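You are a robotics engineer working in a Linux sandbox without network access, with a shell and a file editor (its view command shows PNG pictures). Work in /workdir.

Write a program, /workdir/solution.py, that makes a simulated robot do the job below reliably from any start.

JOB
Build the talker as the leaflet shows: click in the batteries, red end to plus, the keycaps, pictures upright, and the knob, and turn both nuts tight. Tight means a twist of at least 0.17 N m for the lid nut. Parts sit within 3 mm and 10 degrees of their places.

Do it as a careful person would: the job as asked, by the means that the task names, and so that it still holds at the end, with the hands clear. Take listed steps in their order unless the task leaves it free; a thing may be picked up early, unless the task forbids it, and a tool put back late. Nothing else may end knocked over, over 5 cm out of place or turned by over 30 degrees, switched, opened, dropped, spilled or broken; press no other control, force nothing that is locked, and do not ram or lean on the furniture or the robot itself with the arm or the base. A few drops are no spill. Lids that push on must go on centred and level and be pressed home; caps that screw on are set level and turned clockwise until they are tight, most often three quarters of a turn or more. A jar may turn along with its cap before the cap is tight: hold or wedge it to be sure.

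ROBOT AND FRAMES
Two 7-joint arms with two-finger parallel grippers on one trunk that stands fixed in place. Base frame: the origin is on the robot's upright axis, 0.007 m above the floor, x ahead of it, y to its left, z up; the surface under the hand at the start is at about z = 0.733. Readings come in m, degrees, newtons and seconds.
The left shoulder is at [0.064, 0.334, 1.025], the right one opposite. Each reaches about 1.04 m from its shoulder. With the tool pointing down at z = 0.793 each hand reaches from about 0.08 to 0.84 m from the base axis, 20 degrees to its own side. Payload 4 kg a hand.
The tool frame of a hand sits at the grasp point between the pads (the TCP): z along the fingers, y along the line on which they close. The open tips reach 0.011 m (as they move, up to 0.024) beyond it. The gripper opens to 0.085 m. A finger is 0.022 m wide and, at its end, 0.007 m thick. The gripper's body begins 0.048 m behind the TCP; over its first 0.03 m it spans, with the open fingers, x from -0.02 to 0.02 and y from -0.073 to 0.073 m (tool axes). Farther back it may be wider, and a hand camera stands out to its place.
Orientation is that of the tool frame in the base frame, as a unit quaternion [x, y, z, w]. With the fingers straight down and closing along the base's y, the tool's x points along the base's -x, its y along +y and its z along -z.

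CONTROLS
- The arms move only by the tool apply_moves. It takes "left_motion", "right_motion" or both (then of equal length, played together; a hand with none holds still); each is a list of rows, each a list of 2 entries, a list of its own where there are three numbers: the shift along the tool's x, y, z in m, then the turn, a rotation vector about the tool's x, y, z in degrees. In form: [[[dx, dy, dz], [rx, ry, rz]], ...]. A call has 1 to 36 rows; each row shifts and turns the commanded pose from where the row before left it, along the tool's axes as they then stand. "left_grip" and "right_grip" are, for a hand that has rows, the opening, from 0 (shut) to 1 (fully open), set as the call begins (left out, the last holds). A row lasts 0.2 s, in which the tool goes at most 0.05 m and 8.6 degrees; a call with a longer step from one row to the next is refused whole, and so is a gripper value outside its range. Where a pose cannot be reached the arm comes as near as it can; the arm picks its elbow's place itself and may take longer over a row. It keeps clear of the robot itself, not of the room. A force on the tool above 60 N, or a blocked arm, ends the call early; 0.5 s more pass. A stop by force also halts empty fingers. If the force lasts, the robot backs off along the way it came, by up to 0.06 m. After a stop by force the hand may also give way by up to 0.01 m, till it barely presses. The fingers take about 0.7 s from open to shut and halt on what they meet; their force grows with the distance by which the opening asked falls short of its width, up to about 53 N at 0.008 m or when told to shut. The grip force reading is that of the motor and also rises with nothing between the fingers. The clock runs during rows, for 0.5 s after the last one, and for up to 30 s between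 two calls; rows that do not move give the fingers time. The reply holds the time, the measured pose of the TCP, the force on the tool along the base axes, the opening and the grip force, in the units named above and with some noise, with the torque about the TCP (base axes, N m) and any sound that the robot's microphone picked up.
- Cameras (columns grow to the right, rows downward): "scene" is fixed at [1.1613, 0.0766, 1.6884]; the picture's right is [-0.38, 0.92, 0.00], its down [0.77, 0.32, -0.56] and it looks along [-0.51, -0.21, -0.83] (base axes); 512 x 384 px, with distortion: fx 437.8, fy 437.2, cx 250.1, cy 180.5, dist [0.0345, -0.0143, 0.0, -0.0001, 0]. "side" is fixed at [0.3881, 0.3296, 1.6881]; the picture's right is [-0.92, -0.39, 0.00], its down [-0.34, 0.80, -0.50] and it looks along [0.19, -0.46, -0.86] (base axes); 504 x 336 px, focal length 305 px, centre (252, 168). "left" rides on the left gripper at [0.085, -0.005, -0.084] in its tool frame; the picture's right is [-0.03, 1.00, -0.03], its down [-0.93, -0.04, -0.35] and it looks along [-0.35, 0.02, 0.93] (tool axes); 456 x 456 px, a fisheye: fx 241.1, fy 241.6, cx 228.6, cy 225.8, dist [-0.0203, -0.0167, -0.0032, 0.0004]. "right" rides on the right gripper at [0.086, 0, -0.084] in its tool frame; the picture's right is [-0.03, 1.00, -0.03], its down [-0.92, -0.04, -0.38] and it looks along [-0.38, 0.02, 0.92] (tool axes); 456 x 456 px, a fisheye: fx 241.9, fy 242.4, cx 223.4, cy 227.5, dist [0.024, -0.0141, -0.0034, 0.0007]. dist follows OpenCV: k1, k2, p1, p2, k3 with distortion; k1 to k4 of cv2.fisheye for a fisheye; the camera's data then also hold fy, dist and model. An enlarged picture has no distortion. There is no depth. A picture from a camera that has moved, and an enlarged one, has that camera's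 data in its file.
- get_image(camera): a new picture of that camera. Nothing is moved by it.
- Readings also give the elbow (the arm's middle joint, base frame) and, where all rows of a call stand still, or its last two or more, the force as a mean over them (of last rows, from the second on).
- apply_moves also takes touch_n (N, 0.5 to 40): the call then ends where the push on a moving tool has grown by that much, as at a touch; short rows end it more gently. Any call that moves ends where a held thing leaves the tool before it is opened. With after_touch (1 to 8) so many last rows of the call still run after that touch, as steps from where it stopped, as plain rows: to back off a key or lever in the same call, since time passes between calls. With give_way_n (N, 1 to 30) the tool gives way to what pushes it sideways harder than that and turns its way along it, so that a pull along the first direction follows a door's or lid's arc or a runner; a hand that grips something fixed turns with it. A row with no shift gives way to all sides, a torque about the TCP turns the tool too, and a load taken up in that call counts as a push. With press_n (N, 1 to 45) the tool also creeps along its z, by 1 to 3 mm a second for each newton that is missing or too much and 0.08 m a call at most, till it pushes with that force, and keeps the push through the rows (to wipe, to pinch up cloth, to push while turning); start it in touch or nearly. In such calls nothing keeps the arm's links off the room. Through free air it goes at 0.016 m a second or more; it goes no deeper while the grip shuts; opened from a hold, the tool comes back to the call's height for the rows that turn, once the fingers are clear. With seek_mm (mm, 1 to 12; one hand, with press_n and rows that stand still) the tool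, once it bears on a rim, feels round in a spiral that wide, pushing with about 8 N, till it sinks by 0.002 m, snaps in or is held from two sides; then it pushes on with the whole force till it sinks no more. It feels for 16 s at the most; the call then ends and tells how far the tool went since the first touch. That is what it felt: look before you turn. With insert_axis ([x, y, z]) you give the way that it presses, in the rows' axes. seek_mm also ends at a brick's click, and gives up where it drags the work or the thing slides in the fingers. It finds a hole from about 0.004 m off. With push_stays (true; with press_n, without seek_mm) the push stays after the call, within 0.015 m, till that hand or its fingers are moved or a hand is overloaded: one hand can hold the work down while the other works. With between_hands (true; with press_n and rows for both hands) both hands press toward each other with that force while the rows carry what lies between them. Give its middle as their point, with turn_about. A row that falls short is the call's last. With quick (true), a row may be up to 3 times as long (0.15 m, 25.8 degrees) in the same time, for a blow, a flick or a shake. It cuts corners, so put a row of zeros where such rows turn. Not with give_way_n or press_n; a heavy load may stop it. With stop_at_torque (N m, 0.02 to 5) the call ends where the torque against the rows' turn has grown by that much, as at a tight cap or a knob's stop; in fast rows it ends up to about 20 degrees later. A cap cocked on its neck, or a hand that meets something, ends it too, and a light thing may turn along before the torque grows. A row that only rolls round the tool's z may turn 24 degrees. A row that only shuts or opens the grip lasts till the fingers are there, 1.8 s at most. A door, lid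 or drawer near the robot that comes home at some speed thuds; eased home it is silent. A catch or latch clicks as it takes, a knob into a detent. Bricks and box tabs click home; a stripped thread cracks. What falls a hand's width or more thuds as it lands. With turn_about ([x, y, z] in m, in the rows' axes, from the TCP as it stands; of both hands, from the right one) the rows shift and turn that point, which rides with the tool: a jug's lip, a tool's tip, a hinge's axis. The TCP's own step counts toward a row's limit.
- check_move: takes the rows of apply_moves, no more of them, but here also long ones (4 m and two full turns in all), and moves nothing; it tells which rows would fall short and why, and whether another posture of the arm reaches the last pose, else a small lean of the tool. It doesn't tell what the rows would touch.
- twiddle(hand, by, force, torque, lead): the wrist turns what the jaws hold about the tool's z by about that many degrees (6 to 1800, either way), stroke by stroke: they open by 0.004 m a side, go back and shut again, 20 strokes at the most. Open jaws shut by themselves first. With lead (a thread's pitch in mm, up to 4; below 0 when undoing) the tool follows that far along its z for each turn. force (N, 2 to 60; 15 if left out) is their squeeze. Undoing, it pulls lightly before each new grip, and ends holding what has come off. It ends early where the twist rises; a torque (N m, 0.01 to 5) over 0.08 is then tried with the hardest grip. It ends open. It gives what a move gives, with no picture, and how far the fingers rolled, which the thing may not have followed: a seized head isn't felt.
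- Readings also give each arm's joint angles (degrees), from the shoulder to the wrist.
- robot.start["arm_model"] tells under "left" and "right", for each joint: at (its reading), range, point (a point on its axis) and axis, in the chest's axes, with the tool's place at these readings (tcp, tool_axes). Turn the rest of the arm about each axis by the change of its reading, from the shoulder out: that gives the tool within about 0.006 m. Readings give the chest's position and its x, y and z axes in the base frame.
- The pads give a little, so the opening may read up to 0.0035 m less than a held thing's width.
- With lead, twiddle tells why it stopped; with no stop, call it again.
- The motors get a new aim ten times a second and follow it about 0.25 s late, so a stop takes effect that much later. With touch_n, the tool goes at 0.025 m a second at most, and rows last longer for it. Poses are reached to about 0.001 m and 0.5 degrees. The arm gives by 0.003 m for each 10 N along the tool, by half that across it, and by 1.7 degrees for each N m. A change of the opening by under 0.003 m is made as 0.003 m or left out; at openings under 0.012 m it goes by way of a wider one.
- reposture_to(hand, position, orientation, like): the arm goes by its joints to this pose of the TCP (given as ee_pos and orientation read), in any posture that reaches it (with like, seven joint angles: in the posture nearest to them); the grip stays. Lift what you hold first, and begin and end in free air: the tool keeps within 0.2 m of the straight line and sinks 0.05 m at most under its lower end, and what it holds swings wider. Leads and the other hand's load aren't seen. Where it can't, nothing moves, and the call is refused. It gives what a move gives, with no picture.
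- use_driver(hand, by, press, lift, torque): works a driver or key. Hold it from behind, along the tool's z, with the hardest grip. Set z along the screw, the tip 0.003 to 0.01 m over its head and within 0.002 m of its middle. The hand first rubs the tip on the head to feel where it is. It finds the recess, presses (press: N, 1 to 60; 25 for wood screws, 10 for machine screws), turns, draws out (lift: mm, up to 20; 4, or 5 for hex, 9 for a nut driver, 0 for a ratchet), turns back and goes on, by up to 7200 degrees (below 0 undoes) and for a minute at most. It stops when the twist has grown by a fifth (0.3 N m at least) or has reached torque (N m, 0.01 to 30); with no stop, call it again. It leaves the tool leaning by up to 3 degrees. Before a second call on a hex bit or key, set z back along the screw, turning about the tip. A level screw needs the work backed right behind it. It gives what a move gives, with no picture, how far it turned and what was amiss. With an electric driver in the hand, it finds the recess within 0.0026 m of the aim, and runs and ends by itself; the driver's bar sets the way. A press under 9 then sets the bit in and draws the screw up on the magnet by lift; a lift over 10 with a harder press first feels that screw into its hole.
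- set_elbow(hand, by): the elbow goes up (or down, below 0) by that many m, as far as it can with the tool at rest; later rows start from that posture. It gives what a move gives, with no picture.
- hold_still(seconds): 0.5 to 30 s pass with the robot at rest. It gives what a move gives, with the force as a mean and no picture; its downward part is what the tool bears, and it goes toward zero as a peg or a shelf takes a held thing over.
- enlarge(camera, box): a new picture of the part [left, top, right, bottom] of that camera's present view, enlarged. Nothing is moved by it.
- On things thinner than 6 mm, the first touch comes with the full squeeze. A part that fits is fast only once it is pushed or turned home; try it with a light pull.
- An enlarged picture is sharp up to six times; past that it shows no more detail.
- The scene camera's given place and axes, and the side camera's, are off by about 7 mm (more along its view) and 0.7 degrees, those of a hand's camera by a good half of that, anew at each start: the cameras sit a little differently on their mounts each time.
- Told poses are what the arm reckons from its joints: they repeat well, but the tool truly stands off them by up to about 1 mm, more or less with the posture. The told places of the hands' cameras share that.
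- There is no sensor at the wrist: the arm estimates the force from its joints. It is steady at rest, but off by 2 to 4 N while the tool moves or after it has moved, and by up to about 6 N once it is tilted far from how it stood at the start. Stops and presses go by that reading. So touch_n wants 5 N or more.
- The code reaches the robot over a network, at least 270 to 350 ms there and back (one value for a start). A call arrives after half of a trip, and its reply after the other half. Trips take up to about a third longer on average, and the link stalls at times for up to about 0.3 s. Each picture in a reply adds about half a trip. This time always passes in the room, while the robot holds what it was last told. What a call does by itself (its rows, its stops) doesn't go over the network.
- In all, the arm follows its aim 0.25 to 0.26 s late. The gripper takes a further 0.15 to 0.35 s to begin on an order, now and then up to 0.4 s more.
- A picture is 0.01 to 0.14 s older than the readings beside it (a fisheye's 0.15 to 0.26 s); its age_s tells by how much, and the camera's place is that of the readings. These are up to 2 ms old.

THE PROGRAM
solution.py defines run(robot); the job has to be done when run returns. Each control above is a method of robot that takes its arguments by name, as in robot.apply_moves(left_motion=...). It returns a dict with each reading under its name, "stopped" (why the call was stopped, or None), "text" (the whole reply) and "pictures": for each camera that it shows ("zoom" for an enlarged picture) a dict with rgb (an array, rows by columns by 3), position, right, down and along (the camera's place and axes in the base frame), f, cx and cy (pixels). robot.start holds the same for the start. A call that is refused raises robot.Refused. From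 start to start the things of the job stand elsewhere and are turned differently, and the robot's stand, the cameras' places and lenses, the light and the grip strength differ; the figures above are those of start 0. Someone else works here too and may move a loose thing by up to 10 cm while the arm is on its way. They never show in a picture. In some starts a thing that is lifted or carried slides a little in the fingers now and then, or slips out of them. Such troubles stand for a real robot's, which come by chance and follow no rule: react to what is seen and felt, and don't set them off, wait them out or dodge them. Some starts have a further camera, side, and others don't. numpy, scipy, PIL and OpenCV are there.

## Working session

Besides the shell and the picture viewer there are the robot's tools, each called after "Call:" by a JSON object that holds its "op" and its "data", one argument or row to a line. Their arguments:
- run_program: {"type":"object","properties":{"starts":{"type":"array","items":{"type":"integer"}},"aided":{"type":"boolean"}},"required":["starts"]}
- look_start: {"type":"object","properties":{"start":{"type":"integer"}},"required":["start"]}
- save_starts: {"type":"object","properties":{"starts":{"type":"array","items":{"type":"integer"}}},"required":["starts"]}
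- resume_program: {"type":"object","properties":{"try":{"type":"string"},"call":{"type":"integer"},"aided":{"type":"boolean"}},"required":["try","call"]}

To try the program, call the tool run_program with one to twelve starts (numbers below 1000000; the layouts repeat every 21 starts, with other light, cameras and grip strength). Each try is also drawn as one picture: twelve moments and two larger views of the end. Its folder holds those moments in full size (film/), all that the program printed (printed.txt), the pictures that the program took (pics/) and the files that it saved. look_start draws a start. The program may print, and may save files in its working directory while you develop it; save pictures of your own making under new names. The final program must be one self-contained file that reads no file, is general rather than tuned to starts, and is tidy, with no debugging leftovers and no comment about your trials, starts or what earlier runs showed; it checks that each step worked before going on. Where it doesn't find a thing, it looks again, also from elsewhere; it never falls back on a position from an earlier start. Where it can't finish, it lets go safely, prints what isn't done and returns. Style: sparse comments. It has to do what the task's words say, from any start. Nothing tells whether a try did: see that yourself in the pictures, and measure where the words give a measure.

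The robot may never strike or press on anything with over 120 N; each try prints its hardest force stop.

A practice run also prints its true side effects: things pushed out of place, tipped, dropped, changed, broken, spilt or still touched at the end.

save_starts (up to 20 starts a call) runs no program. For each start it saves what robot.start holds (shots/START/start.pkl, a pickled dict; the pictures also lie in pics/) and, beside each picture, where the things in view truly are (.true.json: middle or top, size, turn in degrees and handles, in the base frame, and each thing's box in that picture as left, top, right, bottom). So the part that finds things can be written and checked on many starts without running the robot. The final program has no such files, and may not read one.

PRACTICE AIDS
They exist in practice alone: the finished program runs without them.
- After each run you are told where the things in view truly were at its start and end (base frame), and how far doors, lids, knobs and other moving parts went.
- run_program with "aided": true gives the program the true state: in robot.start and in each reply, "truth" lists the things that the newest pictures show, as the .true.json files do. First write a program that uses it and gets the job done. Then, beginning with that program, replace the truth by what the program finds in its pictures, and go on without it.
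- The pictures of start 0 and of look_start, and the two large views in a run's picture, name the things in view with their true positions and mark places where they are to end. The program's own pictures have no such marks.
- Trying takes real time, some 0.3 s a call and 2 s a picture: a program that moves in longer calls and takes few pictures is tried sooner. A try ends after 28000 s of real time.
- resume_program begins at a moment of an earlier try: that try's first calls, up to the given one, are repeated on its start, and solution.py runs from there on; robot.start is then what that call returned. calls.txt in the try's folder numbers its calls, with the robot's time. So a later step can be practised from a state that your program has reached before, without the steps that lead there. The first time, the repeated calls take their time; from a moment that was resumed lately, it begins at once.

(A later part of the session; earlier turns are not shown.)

```bash
cd /workdir && wc -l src/* && cat build.py && cat src/10_geometry.py src/20_shapes.py
```

```text
  148 src/10_geometry.py
  230 src/20_shapes.py
  284 src/30_vision.py
  266 src/40_arm.py
  101 src/50_parts.py
  178 src/60_bench.py
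  147 src/70_plan.py
  343 src/80_job.py
 1697 total
import glob,sys
fs=sorted(glob.glob('/workdir/src/*.py'))+['/workdir/dev/'+f for f in sys.argv[1:]]
s='\n\n'.join(open(f).read().rstrip()+'\n' for f in fs)
compile(s,'solution.py','exec')
open('/workdir/solution.py','w').write(s);print(len(s.splitlines()),'lines')
"""Builds the talker. Lengths are in mm, angles in degrees, poses are 4x4 matrices."""
import contextlib
import functools
import itertools
from collections import namedtuple

import cv2
import numpy as np
from numpy.linalg import inv, norm
from scipy import ndimage
from scipy.spatial import ConvexHull, KDTree
from scipy.spatial.transform import Rotation


class Trouble(Exception):
    """A step did not work."""


# ---------------------------------------------------------------- geometry

UP = np.array([0.0, 0.0, 1.0])
FLIP = np.diag([1.0, -1.0, -1.0, 1.0])


def frame(place=(0, 0, 0), axes=None):
    pose = np.eye(4)
    pose[:3, 3] = place
    if axes is not None:
        pose[:3, :3] = axes
    return pose


def flat(x=0.0, y=0.0, z=0.0, yaw=0.0):
    c, s = np.cos(np.radians(yaw)), np.sin(np.radians(yaw))
    return np.array([[c, -s, 0, x], [s, c, 0, y], [0, 0, 1, z], [0, 0, 0, 1]])


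def turned(x=0.0, y=0.0, z=0.0):
    return frame(axes=cv2.Rodrigues(np.radians([x, y, z]))[0])


def nudge(six):
    return frame(six[:3]) @ turned(*six[3:])


def six_of(pose):
    return np.r_[pose[:3, 3], Rotation.from_matrix(pose[:3, :3]).as_rotvec(degrees=True)]


def moved(pose, points):
    return np.asarray(points, float) @ pose[:3, :3].T + pose[:3, 3]


def raised(pose, height):
    return flat(z=height) @ pose


def wrap(angle, period=360):
    return (angle + period / 2) % period - period / 2


def bearing(vector):
    return np.degrees(np.arctan2(vector[1], vector[0]))


def yaw_of(pose):
    return bearing(pose[:3, 0])


def tilt_of(pose):
    return np.degrees(np.arccos(np.clip(pose[2, 2], -1, 1)))


def levelled(pose, height):
    return flat(*pose[:2, 3], height, yaw_of(pose))


def apart(a, b):
    return norm(a[:2, 3] - b[:2, 3])


def unit(vectors):
    return vectors / (norm(vectors, axis=-1, keepdims=True) + 1e-12)


def block(x, y, width, depth, bottom, top):
    return np.array([[x - width / 2, y - depth / 2, bottom], [x + width / 2, y + depth / 2, top]])


def corners(box):
    return np.array(list(itertools.product(*box.T)))


def bounds_of(boxes):
    return np.array([np.min(boxes, (0, 1)), np.max(boxes, (0, 1))])


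def grown(boxes, margin):
    return [box + np.outer((-1, 1), np.broadcast_to(margin, 3)) for box in boxes]


def lattice(low, high, gap):
    ticks = [np.linspace(a, b, int(np.ceil((b - a) / gap)) + 1) for a, b in zip(low, high)]
    return np.stack(np.meshgrid(*ticks), -1).reshape(-1, len(ticks))


def crossing(points, ray, box):
    """Where rays from the points enter and leave a box, in lengths of the ray."""
    a, b = (box[:, None] - points) / (ray + 1e-9)
    return np.minimum(a, b).max(1), np.maximum(a, b).min(1)


def meeting(eyes, points):
    """Where lines of sight come closest to one another, and by how much they miss that place."""
    across = [np.eye(3) - np.outer(ray, ray) for ray in unit(np.subtract(points, eyes))]
    place = np.linalg.solve(sum(across), sum(map(np.dot, across, eyes)))
    return place, norm(across[0] @ (place - eyes[0]))


def hidden(points, eye, boxes):
    """Tells for each point whether a box lies between it and the eye."""
    out = np.zeros(len(points), bool)
    for box in boxes:
        enter, leave = crossing(points, eye - points, box)
        out |= np.maximum(enter, 0.003) < np.minimum(leave, 1)
    return out


def overlap(pose, boxes, tops):
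    """By how much boxes at that pose would have to rise to clear the tops of things."""
    local, depth = moved(inv(pose), tops), -np.inf
    enter, leave = crossing(local, -pose[2, :3], bounds_of(boxes))
    local = local[enter < leave]
    for box in boxes:
        enter, leave = crossing(local, -pose[2, :3], box)
        depth = leave[enter < leave].max(initial=depth)
    return depth


class Area:
    """The convex outline of points as seen from above, with a margin round it."""

    def __init__(self, points, margin=0.0):
        ring = [margin * flat(yaw=angle)[:2, 0] for angle in range(0, 360, 20)]
        self.sides = ConvexHull((points[:, None, :2] + ring).reshape(-1, 2)).equations

    def depth(self, points):
        return -(points[..., :2] @ self.sides[:, :2].T + self.sides[:, 2]).max(-1)
# ---------------------------------------------------------------- shapes of the parts
# An edge sample is a place, a tangent and a shade: +1 where the side to the
# tangent's left is the brighter one, -1 where it is the darker, 0 where unknown.

def line(a, b, z, gap, shade=0):
    a, b = np.array([*a, z], float), np.array([*b, z], float)
    count = max(1, int(norm(b - a) / gap))
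    share = (np.arange(count)[:, None] + 0.8) / (count + 0.6)
    return np.c_[a + share * (b - a), np.tile([*unit(b - a), shade], (count, 1))]


def polygon(points, z, gap, shade=0):
    sides = zip(points, np.roll(points, -1, 0))
    return np.vstack([line(a, b, z, gap, shade) for a, b in sides])


def oblong(x, y, width, depth, z, gap, shade=0, corner=0.0):
    points = np.array([(-1, -1), (1, -1), (1, 1), (-1, 1)]) * (width / 2, depth / 2) + (x, y)
    sides = [(a, b, corner * unit(b - a)) for a, b in zip(points, np.roll(points, -1, 0))]
    return np.vstack([line(a + cut, b - cut, z, gap, shade) for a, b, cut in sides])


def octagon(width, depth, cut, z, gap):
    x, y = width / 2, depth / 2
    half = np.array([(x - cut, -y), (x, cut - y), (x, y - cut), (x - cut, y)])
    return polygon([*half, *-half], z, gap)


def circle(x, y, size, z, count, shade=0, flutes=0, swell=0.0):
    angle = (np.arange(count) + 0.5) * 2 * np.pi / count
    out = np.c_[np.cos(angle), np.sin(angle), 0 * angle]
    radius = (size / 2 + swell * np.cos(flutes * angle))[:, None]
    slope = (-swell * flutes * np.sin(flutes * angle))[:, None]
    tangent = unit(radius * np.cross(UP, out) + slope * out)
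    return np.c_[radius * out + (x, y, z), tangent, np.full(count, shade)]


def placed(pose, edges):
    return np.c_[moved(pose, edges[:, :3]), edges[:, 3:6] @ pose[:3, :3].T, edges[:, 6]]


def drum(x, y, size, bottom, top):
    return [block(x, y, size * a, size * b, bottom, top)
            for a, b in ((0.92, 0.38), (0.71, 0.71), (0.38, 0.92))]


def walls(width, depth, thickness, top):
    return [wall for side in (-1, 1) for wall in (
        block(side * (width - thickness) / 2, 0, thickness, depth, 0, top),
        block(0, side * (depth - thickness) / 2, width, thickness, 0, top))]


class Shape:
    """Edges to look for; marks are those that tell the part and its turn at a glance."""

    def __init__(self, size, face, marks, edges, solids, period=360):
        self.size, self.face, self.solids, self.period = size, face, solids, period
        self.round, self.big = period < 90, size[0] > 100
        self.radius = size[0] / 2 if self.round else np.hypot(*size) / 2
        self.footprint = corners(block(0, 0, *size, 0, 0))[::2]
        self.marks, self.edges = np.vstack(marks), np.vstack([*marks, *edges])
        self.tops = np.vstack([lattice((*low[:2], high[2]), high, 6) for low, high in solids])
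        self.bounds = bounds_of(solids)
        self.rest = -self.bounds[0, 2]
        self.stride = 4.0 if self.big else self.radius / 16 + 0.1
        self.turns = [0] if self.round else np.arange(0, period, 4 if self.big else 9)

    def middle(self, pose):
        return moved(pose, self.face * UP)

    def laid_flat(self, pose):
        return flat(*self.middle(pose) - self.face * UP, yaw_of(pose))

    def seen_from(self, eye, coarse=False):
        edges = self.marks if coarse else self.edges
        return edges[~hidden(edges[:, :3], eye, self.solids)]

    def joined(self, other, pose):
        """This shape with another one built into it."""
        some = slice(None, 0 if other.round else None, 1 if other.big else 5)
        return Shape(self.size, pose[2, 3] + other.face if other.big else self.face,
                     [self.marks, placed(pose, other.marks[some])],
                     [self.edges[len(self.marks):], placed(pose, other.edges[len(other.marks):][some])],
                     self.solids + [box + pose[:3, 3] for box in other.solids])


class Cell(Shape):
    """A battery along x, red end ahead; its outline depends on the point of view."""

    def __init__(self):
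        super().__init__((50.5, 14.2), 0.0, [np.zeros((0, 7))], [],
                         [block(0, 0, 49.7, 14.2, -3, 3), block(0, 0, 49.7, 7, -7.1, 7.1)])

    def seen_from(self, eye, coarse=False):
        middle = np.arctan2(eye[2], eye[1])
        half = np.arccos(self.rest / max(np.hypot(eye[1], eye[2]), 8))
        rows = []
        for angle in (middle - half, middle + half):
            y, z = 6.73 * np.cos(angle), 6.73 * np.sin(angle)
            rows += [(x, y, z, 1, 0, 0, 0) for x in np.arange(-23, 23, 2.0)]
        arcs = [(10.35, 7.1, 0.75, 1), (23.0, 7.1, 0.75, 0)]
        arcs.append((-24.85, 6.45, 1.8, 0) if eye[0] < -45 else (-24.5, 7.1, 0.75, 0))
        if eye[0] > 45:
            arcs.append((24.85, 2.6, 1.9, 0))
        for x, radius, span, shade in arcs:
            for angle in middle + np.linspace(-span, span, 18) * half:
                c, s = np.cos(angle), np.sin(angle)
                rows.append((x, radius * c, radius * s, 0, -s, c, shade))
        return np.array(rows)


class Toppled(Shape):
    """A part that has tipped over about y, so that the point pivot of its axis is over the origin.
    Barrels are its round sections, each with size, bottom and top."""

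    def __init__(self, angle, pivot, edges, boxes=(), barrels=(), period=360):
        self.angle, self.boxes, self.barrels = angle, boxes, barrels
        self.rims = np.vstack([*edges, *(circle(0, 0, size, z, 48) for size, *ends in barrels for z in ends)])
        turn = turned(y=angle) @ flat(z=-pivot)
        self.turn = raised(turn, -placed(turn, self.rims)[:, 2].min())
        edges = placed(self.turn, self.rims)
        box = bounds_of([edges[:, :3]])
        super().__init__(2 * abs(box).max(0)[:2], box[1, 2] / 2, [edges], [], [box], period)

    def seen_from(self, eye, coarse=False):
        eye, edges = moved(inv(self.turn), eye), [self.rims]
        for (size, bottom, top), side in itertools.product(self.barrels, (-1, 1)):
            angle = bearing(eye) + side * np.degrees(np.arccos(min(size / 2 / norm(eye[:2]), 1)))
            outline = [(size / 2, 0, z, 0, 0, 1, 0) for z in np.arange(bottom + 1, top - 0.5)]
            edges.append(placed(flat(yaw=angle), np.array(outline)))
        edges = np.vstack(edges)
        out = hidden(edges[:, :3], eye, self.boxes)
        x, y, z = (edges[:, :3] + np.arange(0.5, 40)[:, None, None] * unit(eye - edges[:, :3])).T
        for size, bottom, top in self.barrels:
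            out |= ((np.hypot(x, y) < size / 2) & (bottom < z) & (z < top)).any(1)
        return placed(self.turn, edges[~out])


# Each key: its switch on the board, the shade of its picture, the picture's outline.
KEYS = {
    'more': ((-54, 25), -1, [(0, 13.2), (-9.1, 3.6), (-3.15, 3.6), (-3.15, -4.85), (3.15, -4.85),
                             (3.15, 3.6), (9.1, 3.6)]),
    'drink': ((0, 25), 1, [(7.2, 13.5), (1.8, 13.2), (-0.1, 8.5), (-6.8, 8.5), (-4.4, -5.25),
                           (4.4, -5.25), (6.8, 8.5), (1.4, 8.5), (2.9, 11.9), (7.2, 12.2)]),
    'eat': ((54, 25), -1, [(8.7, 12.2), (7.4, 13.4), (-0.9, 5.2), (-0.2, 4.8), (-10.05, 4.8),
                           (-9.4, 1.1), (-7.2, -2.05), (-3.9, -4.15), (0, -4.9), (3.9, -4.15),
                           (7.2, -2.05), (9.4, 1.1), (10.05, 4.8), (1.3, 4.8)]),
    'yes': ((-54, -25), 1, [(10.6, 10.05), (7.8, 12.4), (-2.45, -0.05), (-7.3, 4.9), (-9.9, 2.35),
                            (-3.6, -4.1), (-1.0, -4.1)]),
    'no': ((0, -25), 1, [(-5.95, 12.45), (-8.45, 9.9), (-2.55, 4), (-8.45, -1.9), (-5.95, -4.45),
                         (0, 1.4), (5.95, -4.45), (8.45, -1.9), (2.55, 4), (8.45, 9.9),
                         (5.95, 12.45), (0, 6.6)]),
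    'help': ((54, -25), -1, [(-2.85, 13.55), (-1.35, 0.8), (1.35, 0.8), (2.85, 13.55)]),
}
SWITCHES = [key[0] for key in KEYS.values()]
BOARD_Y = -30.0
WINDOWS = [(x, y + BOARD_Y) for x, y in SWITCHES]
SLOTS = [(-26.7, 58.0), (29.2, 58.0)]
STUDS = [(-94.0, -12.0), (94.0, -12.0)]
RING, SHAFT = (-78.8, 58.0), (80.0, 58.0)
CAP_EDGES = [oblong(0, 0, 36.1, 36.1, 14.25, 3, corner=3.5), oblong(0, 0, 33.1, 33.1, 15.9, 2.5, corner=2.5),
             oblong(0, 0, 41.1, 41.1, 1.45, 2.5, corner=2.5)]
CAP_SOLIDS = [block(0, 0, size, size, 0, top) for size, top in ((40.8, 1.3), (35.8, 14.2), (33, 15.8))]


def keycap_shape(name):
    _, shade, picture = KEYS[name]
    marks = [polygon(1.007 * np.array(picture), 16, 0.7, shade), CAP_EDGES[0]]
    if name == 'help':
        marks.append(circle(0, -3.25, 4.8, 16, 20, shade))
    return Shape((41, 41), 16, marks, CAP_EDGES[1:], CAP_SOLIDS)


def case_shape():
    arm, bar = 3.85, 1.25
    plus = np.array([(arm, -bar), (arm, bar), (bar, bar), (bar, arm), (-bar, arm), (-bar, bar),
                     (-arm, bar), (-arm, -bar), (-bar, -bar), (-bar, -arm), (bar, -arm), (bar, -bar)])
    marks = [octagon(215.8, 179.8, 7.05, 13, 5), oblong(0, 0, 208.5, 172.5, 13, 6, corner=8),
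             oblong(0, 0, 208.5, 172.5, 6.25, 6, corner=8),
             circle(*RING, 28.9, 12.6, 20), oblong(*SHAFT, 17.6, 17.6, 21.8, 2, corner=1),
             oblong(1.1, 58, 111.2, 21.6, 10.35, 4, -1, corner=1)]
    edges = [circle(x, y, 9.3, 11.6, 10) for x in (-72, 72) for y in (12, -72)]
    for x, y in SLOTS:
        edges += [oblong(x - 18.65, y, 7.7, 2.5, 10.35, 1.2, 1),
                  polygon(plus + (x + 18.65, y), 10.35, 2)]
    edges.append(circle(*SHAFT, 3.5, 43, 10))
    solids = [block(0, 0, 208, 172, 0, 6.1), *walls(215.6, 179.6, 3.4, 12.8), *drum(*RING, 28.6, 0, 12.4),
              block(*SHAFT, 17.6, 17.6, 0, 21.6), block(*SHAFT, 6, 6, 0, 42.8),
              block(1.1, 58, 111, 21.4, 0, 10.2), block(-27, -30, 5, 5, 0, 19), block(27, 8, 5, 5, 0, 19)]
    for stud in STUDS:
        edges += [circle(*stud, 11.9, 27.5, 16), circle(*stud, 4.05, 40.2, 10)]
        solids += [block(*stud, 11, 11, 0, 27.3), block(*stud, 6, 6, 0, 40)]
    solids += [block(x, 58, width, 20, 0, 21) for x, width in ((-54, 3), (1.2, 5), (56.5, 3))]
    return Shape((216, 180), 13, marks, edges, solids)


def board_shape():
    marks = [oblong(0, 0, 160, 100, 2, 8, corner=4), oblong(27, 0, 14, 14, 2.6, 1.5),
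             circle(-27, 0, 6, 2, 14), circle(27, 38, 6, 2, 14)]
    edges, solids = [], [block(0, 0, 160, 100, 0, 1.8)]
    for x, y in SWITCHES:
        marks += [oblong(x, y, 28.1, 28.1, 2, 4, corner=4), oblong(x, y, 6.2, 6.2, 18.2, 3, 1)]
        edges.append(oblong(x, y, 15.6, 15.6, 11.8, 4, corner=1))
        solids += [block(x, y, 15.6, 15.6, 0, 11.8), block(x, y, 6.2, 6.2, 0, 18.2)]
    return Shape((160, 100), 2, marks, edges, solids)


def lid_shape():
    grille = [(i, j) for i in range(-3, 4) for j in range(-3, 4) if i * i + j * j in (0, 8, 9)]
    marks = [oblong(0, 0, 215.4, 179.5, 19.6, 8, corner=9), circle(*SHAFT, 8.3, 19.6, 16, -1),
             oblong(0, 28, 76, 14, 36.4, 3, corner=4)]
    marks += [oblong(x, y, 38.3, 38.3, 19.6, 5, corner=1) for x, y in WINDOWS]
    edges = [circle(x, y, 6.7, 19.6, 12) for x, y in STUDS]
    edges += [circle(-79 + 5.4 * i, 58 + 5.4 * j, 2.8, 19.6, 4, -1) for i, j in grille]
    bars = [(0, 52, 215, 75.4), (0, -82, 215, 15.4), (0, -30, 147, 11.5), (-27, -30, 15.5, 89),
            (27, -30, 15.5, 89), (-90.4, -30, 34.3, 89), (90.4, -30, 34.3, 89)]
    solids = [block(*bar, 15, 19.4) for bar in bars]
    solids += [*walls(215.2, 179.3, 3, 19.4), block(0, 28, 75.6, 13.6, 19, 36.6)]
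    return Shape((216, 180), 19.6, marks, edges, solids)


CASE, BOARD, LID, CELL = case_shape(), board_shape(), lid_shape(), Cell()
KEYCAPS = {name: keycap_shape(name) for name in KEYS}
SPEAKER = Shape((38, 38), 21, [circle(0, 0, 33.85, 21, 60, -1), circle(0, 0, 38, 20.3, 30)], [],
                drum(0, 0, 38, 0, 20.2), period=0)
NUT = Shape((24, 24), 12, [circle(0, 0, 22.85, 11.9, 72, 0, 18, 0.35), circle(0, 0, 6.6, 12, 28)], [],
            drum(0, 0, 24, 0, 11.7), period=20)
KNOB = Shape((26, 26), 17, [circle(0, 0, 23.7, 17, 72, 0, 12, 0.45),
                            circle(0, 0, 25.0, 16.3, 72, 0, 12, 0.45)], [],
             drum(0, 0, 26, 0, 16.2), period=30)
```

```bash
cd /workdir && cat src/30_vision.py
```

```text
# ---------------------------------------------------------------- fitting shapes to pictures

FOUND, CONFIRMED = 0.6, 0.45  # shares of a shape's edges that have to fit
SEATED = (5, 5, 0.02, 0.02, 0.02, 10)
LYING = (5, 5, 1.0, 0.02, 0.02, 10)
LOOSE = (5, 5, 3.0, 3, 3, 10)
ASKEW = (5, 5, 10.0, 10, 10, 10)


class View:
    """An enlarged picture with its camera; screens are (pose, boxes) that hide things in it."""

    def __init__(self, picture, mount_error, screens=()):
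        self.told = camera_pose(picture)
        self.pose = self.told @ mount_error
        self.focal = picture['f']
        self.centre = np.array([picture['cx'], picture['cy']]) - 0.5
        self.rgb = np.asarray(picture['rgb'], np.uint8)
        self.size = np.array(self.rgb.shape[1::-1])
        self.screens = list(screens)
        self.image = cv2.GaussianBlur(16 * np.sqrt(self.rgb + np.float32(10)), (0, 0), 0.9)
        self.blurred = functools.cache(lambda ratio: cv2.GaussianBlur(self.image, (0, 0), ratio / 2))
        self.grain = np.median(norm(np.diff(self.image[::4], axis=1), axis=2))

    @property
    def eye(self):
        return self.pose[:3, 3]

    def project(self, points):
        local = (points - self.eye) @ self.pose[:3, :3]
        return local[..., :2] / np.maximum(local[..., 2:], 1) * self.focal + self.centre

    def pixel_size(self, point):
        return abs((point - self.eye) @ self.pose[:3, 2]) / self.focal

    def shows(self, points):
        spots = self.project(points)
        clear = ((spots > 3) & (spots < self.size - 4)).all(1)
        for pose, boxes in self.screens:
            clear &= ~hidden(moved(inv(pose), points), moved(inv(pose), self.eye), boxes)
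        return clear

    def flatten(self, points, image):
        """Samples the image at a grid of points; also tells which of them are in clear view."""
        clear = np.zeros(self.rgb.shape[:2], np.uint8)
        clear[2:-2, 2:-2] = 1
        for pose, boxes in self.screens:
            for box in boxes:
                hull = cv2.convexHull(self.project(moved(pose, corners(box))).astype(np.int32))
                cv2.fillConvexPoly(clear, hull, 0)
        spots = self.project(points).astype(np.float32)
        return (cv2.remap(image, spots, None, cv2.INTER_LINEAR, borderMode=cv2.BORDER_REPLICATE),
                cv2.remap(clear, spots, None, cv2.INTER_NEAREST) > 0)

    def edge_field(self, plane, half, step):
        """Edge directions on a plane: two channels without their sense, two from dark to bright."""
        ticks = np.arange(-half, half + 1) * step
        x, y = np.meshgrid(ticks, ticks)
        ratio = step / self.pixel_size(plane[:3, 3])
        image = self.blurred(round(ratio)) if ratio > 1.5 else self.image
        patch, clear = self.flatten(moved(plane, np.dstack([x, y, 0 * x])), image)
        gy, gx = np.gradient(patch, axis=(0, 1))
        power = (gx * gx + gy * gy).sum(2)
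        floor = max(9 * np.median(power), 2.0 * min(ratio, 3)) + 0.15 * cv2.dilate(power, np.ones((5, 5)))
        lx, ly = gx.sum(2), gy.sum(2)
        length = np.sqrt(lx * lx + ly * ly + 3 * floor)
        field = np.array([(gx * gx - gy * gy).sum(2) / (power + floor),
                          2 * (gx * gy).sum(2) / (power + floor), lx / length, ly / length])
        return (field * clear).astype(np.float32)

    def search(self, shape, guess, reach, turns, step, coarse=True, count=1):
        """Slides and turns the shape in its own plane; gives the best scores with their poses."""
        plane = guess @ flat(z=shape.face)
        half, slide = int(1.25 * shape.radius / step) + 2, int(np.ceil(reach / step))
        field = self.edge_field(plane, half + slide, step)
        eye = moved(inv(plane), self.eye)
        best, best_turn = np.zeros((2, 2 * slide + 1, 2 * slide + 1), np.float32)
        for turn in turns:
            pose = guess @ flat(yaw=turn)
            edges = shape.seen_from(moved(inv(pose), self.eye), coarse)
            if len(edges) < 12:
                continue
            points = moved(inv(plane) @ pose, [edges[:, :3], edges[:, :3] + 0.1 * edges[:, 3:6]])
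            points = eye[:2] + (points[..., :2] - eye[:2]) * eye[2] / (eye[2] - points[..., 2:])
            tx, ty = unit(points[1] - points[0]).T
            shade = edges[:, 6]
            weights = np.c_[(ty * ty - tx * tx) * (shade == 0), -2 * tx * ty * (shade == 0),
                            -ty * shade, tx * shade]
            cells = np.clip(np.rint(points[0] / step).astype(int) + half, 0, 2 * half)
            stamp = np.zeros((4, 2 * half + 1, 2 * half + 1), np.float32)
            np.add.at(stamp, (slice(None), cells[:, 1], cells[:, 0]), weights.T / len(edges))
            scores = sum(cv2.matchTemplate(*pair, cv2.TM_CCORR) for pair in zip(field, stamp))
            best_turn[scores > best] = turn
            best = np.maximum(best, scores)
        found = []
        for _ in range(count):
            _, score, _, cell = cv2.minMaxLoc(best)
            turn = float(best_turn[cell[::-1]])
            found.append((score, guess @ flat(*(np.array(cell) - slide) * step, 0, turn)))
            cv2.circle(best, cell, half // 2, 0, -1)
        return found

    def match(self, shape, pose, reach):
        """Pairs the shape's visible edge samples with the nearest edges in the picture."""
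        edges = shape.seen_from(moved(inv(pose), self.eye))
        edges = edges[self.shows(moved(pose, edges[:, :3]))]
        if len(edges) < 12:
            return np.zeros((0, 7)), np.zeros((0, 2)), np.zeros((0, 2)), edges
        spots = self.project(moved(pose, edges[:, :3]))
        along = unit(self.project(moved(pose, edges[:, :3] + 0.1 * edges[:, 3:6])) - spots)
        across = np.c_[along[:, 1], -along[:, 0]]
        ticks = np.arange(-reach - 1, reach + 1.1, 0.5)
        probes = spots[:, None] + ticks[:, None] * across[:, None]
        lanes = [sampled(self.image, probes + side * along[:, None]) for side in (-1.5, 0, 1.5)]
        profile, askew = sum(lanes) / 3, norm(lanes[2] - lanes[0], axis=2)[:, 2:-2]
        slope = profile[:, 2:] - profile[:, :-2]
        strength = norm(slope, axis=2) * (slope.sum(2) * edges[:, 6:] >= 0)
        before, here, after = strength[:, :-2], strength[:, 1:-1], strength[:, 2:]
        least = max(1.5, 2.5 * self.grain)
        merit = np.minimum(here, 5 * least) * np.exp(-1.4 * (ticks[2:-2] / reach) ** 2)
        merit *= (here >= before) & (here > after) & (here > least) & (askew < 1.2 * here)
        found = merit.max(1) > 0
        pick = np.arange(len(edges)), merit.argmax(1)
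        bend = before[pick] - 2 * here[pick] + after[pick] - 1e-6
        offset = ticks[2:-2][pick[1]] + 0.25 * (before[pick] - after[pick]) / bend
        targets = spots + across * offset[:, None]
        return edges[found], targets[found], across[found], edges

    def has_colours(self, shape, pose):
        if shape is not CELL:
            return True
        points = [[(x, y, 6) for y in (-4, 0, 4)] for x in (17, 3, -17)] + [[(17, -13, 0), (17, 13, 0), (32, 0, 0)]]
        end, middle, tail, beside = sampled(self.image, self.project(moved(pose, points))) @ (1, -1, 0)
        return end.max() > max(middle.max(), tail.max(), np.median(beside)) + 20

    def locate(self, shape, guess, reach, swing, slack=LYING):
        """Finds the shape within reach and swing of a guess; gives the fit's share and the pose."""
        pixel = self.pixel_size(guess[:3, 3])
        step = max(shape.radius / (80 if shape.big else 32), pixel)
        swing = min(swing, shape.period / 2)
        pose = guess
        for coarse in (True, False):
            angle = np.degrees(1.8 * step / shape.radius)
            turns = np.linspace(-swing, swing, 2 * int(np.ceil(swing / angle)) + 1)
            pose = self.search(shape, pose, reach, turns, step, coarse)[0][1]
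            reach, step = 3 * step, max(step / 3, pixel)
            swing = swing if shape.round else min(swing, angle)
        return best_of(refine([self], shape, start, slack) for start in (pose, guess))

    def hunt(self, shape, height):
        """Looks all over the picture for a shape that lies at that height."""
        leads = []
        for x, y in itertools.product((-80, 110, 300, 490), (-480, -290, -95, 95, 290, 480)):
            middle = flat(self.eye[0] + x, self.eye[1] + y, height)
            leads += self.search(shape, middle, 98, shape.turns, shape.stride, count=1 if shape.big else 2)
        leads.sort(key=lambda lead: -lead[0])
        fit = best_of(self.locate(shape, pose, 4 * shape.stride, 10) for _, pose in leads[:6])
        return fit if shape.big else best_of(self.locate(shape, fit[1] @ flat(yaw=turn), 12, 10)
                                             for turn in (0, 90, 180, 270))

    def sweep(self, shape, guess, depth, slack=LOOSE):
        """Fits of a shape whose place on the line of sight is known only to within that depth."""
        ray = self.eye - shape.middle(guess)
        return [self.locate(shape, frame(ray * z / ray[2]) @ guess, shape.radius / 16, 3, slack)
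                for z in np.arange(-depth, depth + 1, 4 if shape.big else 1.6)]

    def rummage(self, shape, guess, taken):
        """Likely poses of a shape that may have fallen onto other things, but not at the points taken."""
        slope, turns = (6, np.arange(-28, 29, 4)) if shape.big else (18, shape.turns)
        tilts = [turned(a * slope, b * slope) for a in range(-2, 3) for b in range(-2, 3) if abs(a) + abs(b) < 3]
        leads = [lead for spot in itertools.product((-70, 0, 70), (-70, 0, 70), (2, 26)) for tilt in tilts
                 for lead in self.search(shape, guess @ frame(spot) @ tilt, 36, turns, shape.stride)]

        def best_free(fits, count, alike):
            spots, chosen = [*self.project(taken)] * alike, []
            for _, pose in sorted(fits, key=lambda fit: -fit[0]):
                spot, near = self.project(shape.middle(pose)), 4 / self.pixel_size(pose[:3, 3])
                if (len(chosen) < count and sum(norm(spot - other) < near for other in spots) < alike
                        and self.shows(moved(pose, shape.tops)).mean() > 0.7):
                    spots.append(spot)
                    chosen.append(pose)
            return chosen

        return best_free([self.locate(shape, pose, 2 * shape.stride, 8, ASKEW)
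                          for pose in best_free(leads, 40, 8)], 6, 2)

    def cross_check(self, others, shape, lead, heights):
        """Moves a lead along the line of sight to where the other views see it too, and fits it to all."""
        middle = shape.middle(lead)
        ray = self.eye - middle

        def support(pose):
            matches = [view.match(shape, pose, 2.5) for view in others]
            return sum(len(found) / (len(visible) + 20) for found, _, _, visible in matches)

        pose = max((frame(ray * (z - middle[2]) / ray[2]) @ lead for z in heights), key=support)
        for _ in range(3):
            share, pose = refine([self, *others], shape, pose, ASKEW)
        return share, pose


def refine(views, shape, guess, slack):
    """Gives the share of the visible edges that fit, and the fitted pose."""
    pivot = flat(z=shape.face)
    change = np.zeros(6)

    def pose_of(six):
        return guess @ pivot @ nudge(six) @ inv(pivot)

    def misfit(six):
        pose = pose_of(six)
        return np.concatenate([((view.project(moved(pose, edges[:, :3])) - targets) * across).sum(1)
                               for view, (edges, targets, across, _) in zip(views, matches)])

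    for reach in (4, 2.5, 2):
        matches = [view.match(shape, pose_of(change), reach) for view in views]
        found, _, _, visible = map(np.vstack, zip(*matches))
        if len(found) < 30 * len(views):
            return 0.0, guess
        change = robust_fit(misfit, change, slack, reach / 3)
    fitting = np.exp(-0.5 * misfit(change) ** 2)
    share, telling = fitting.sum() / len(visible), np.count_nonzero(visible[:, 6])
    if telling and not shape.big:
        share = min(share, fitting[found[:, 6] != 0].sum() / telling + 0.15)
    return share * views[0].has_colours(shape, pose_of(change)), pose_of(change)


def find_fallen(views, shape, guess, taken):
    """The best fit to all views of a shape that lies near the guess, or higher, and may lean."""
    fits, heights = [(0.0, guess)], shape.middle(guess)[2] + np.arange(0, 56, 3)
    for view in views[:2]:
        for lead in view.rummage(shape, guess, taken):
            starts = [lead, shape.laid_flat(lead), shape.laid_flat(lead) @ flat(yaw=180)]
            fits += [view.cross_check([other for other in views if other is not view], shape, start, heights)
                     for start in starts[:2 if shape.round or shape.big else 3]]
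    return best_of((share * (norm(taken - shape.middle(pose), axis=1) > 9).all(), pose) for share, pose in fits)


def best_of(fits):
    return max(fits, key=lambda fit: fit[0])


def sampled(image, spots):
    return cv2.remap(np.asarray(image, np.float32), spots.astype(np.float32), None, cv2.INTER_CUBIC,
                     borderMode=cv2.BORDER_REPLICATE).clip(0)


def camera_pose(picture):
    axes = np.array([picture['right'], picture['down'], picture['along']]).T
    return frame(np.array(picture['position']) * 1000, Rotation.from_matrix(axes).as_matrix())


def robust_fit(misfit, start, slack, scale):
    """Gauss-Newton steps that discount outliers; slack is each unknown's expected size."""
    values, prior = np.array(start, float), 1 / np.square(np.array(slack, float))
    for _ in range(4):
        error = misfit(values)
        slopes = np.array([(misfit(values + 1e-3 * axis) - error) * 1e3
                           for axis in np.eye(len(values))])
        weighted = slopes / (1 + (error / scale) ** 2) ** 2
        values -= np.linalg.solve(weighted @ slopes.T + np.diag(prior),
                                  weighted @ error + prior * values)
    return values


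def fit_mount(sightings, shape):
    """From fits of one still shape in several views: the camera's mount error and the pose."""
    matches = [(view, *view.match(shape, pose, 2)[:3]) for view, pose in sightings]
    first = sightings[0][1]
    guess = flat(*first[:3, 3], yaw_of(first))

    def misfit(values):
        errors = []
        for (view, edges, targets, across), sag in zip(matches, values[12:].reshape(-1, 3)):
            view.pose = frame(sag) @ view.told @ nudge(values[:6])
            spots = view.project(moved(guess @ nudge(values[6:12]), edges[:, :3]))
            errors.append(((spots - targets) * across).sum(1))
        return np.concatenate(errors)

    slack = [4, 4, 9, 0.5, 0.5, 0.5, 20, 20, 20, 0.05, 0.05, 5] + [0.25] * 3 * len(matches)
    values = np.zeros(len(slack))
    for scale in (100, 3, 0.7):
        values = robust_fit(misfit, values, slack, scale)
    return nudge(values[:6]), guess @ nudge(values[6:12]), abs(values[12:]).max()
```

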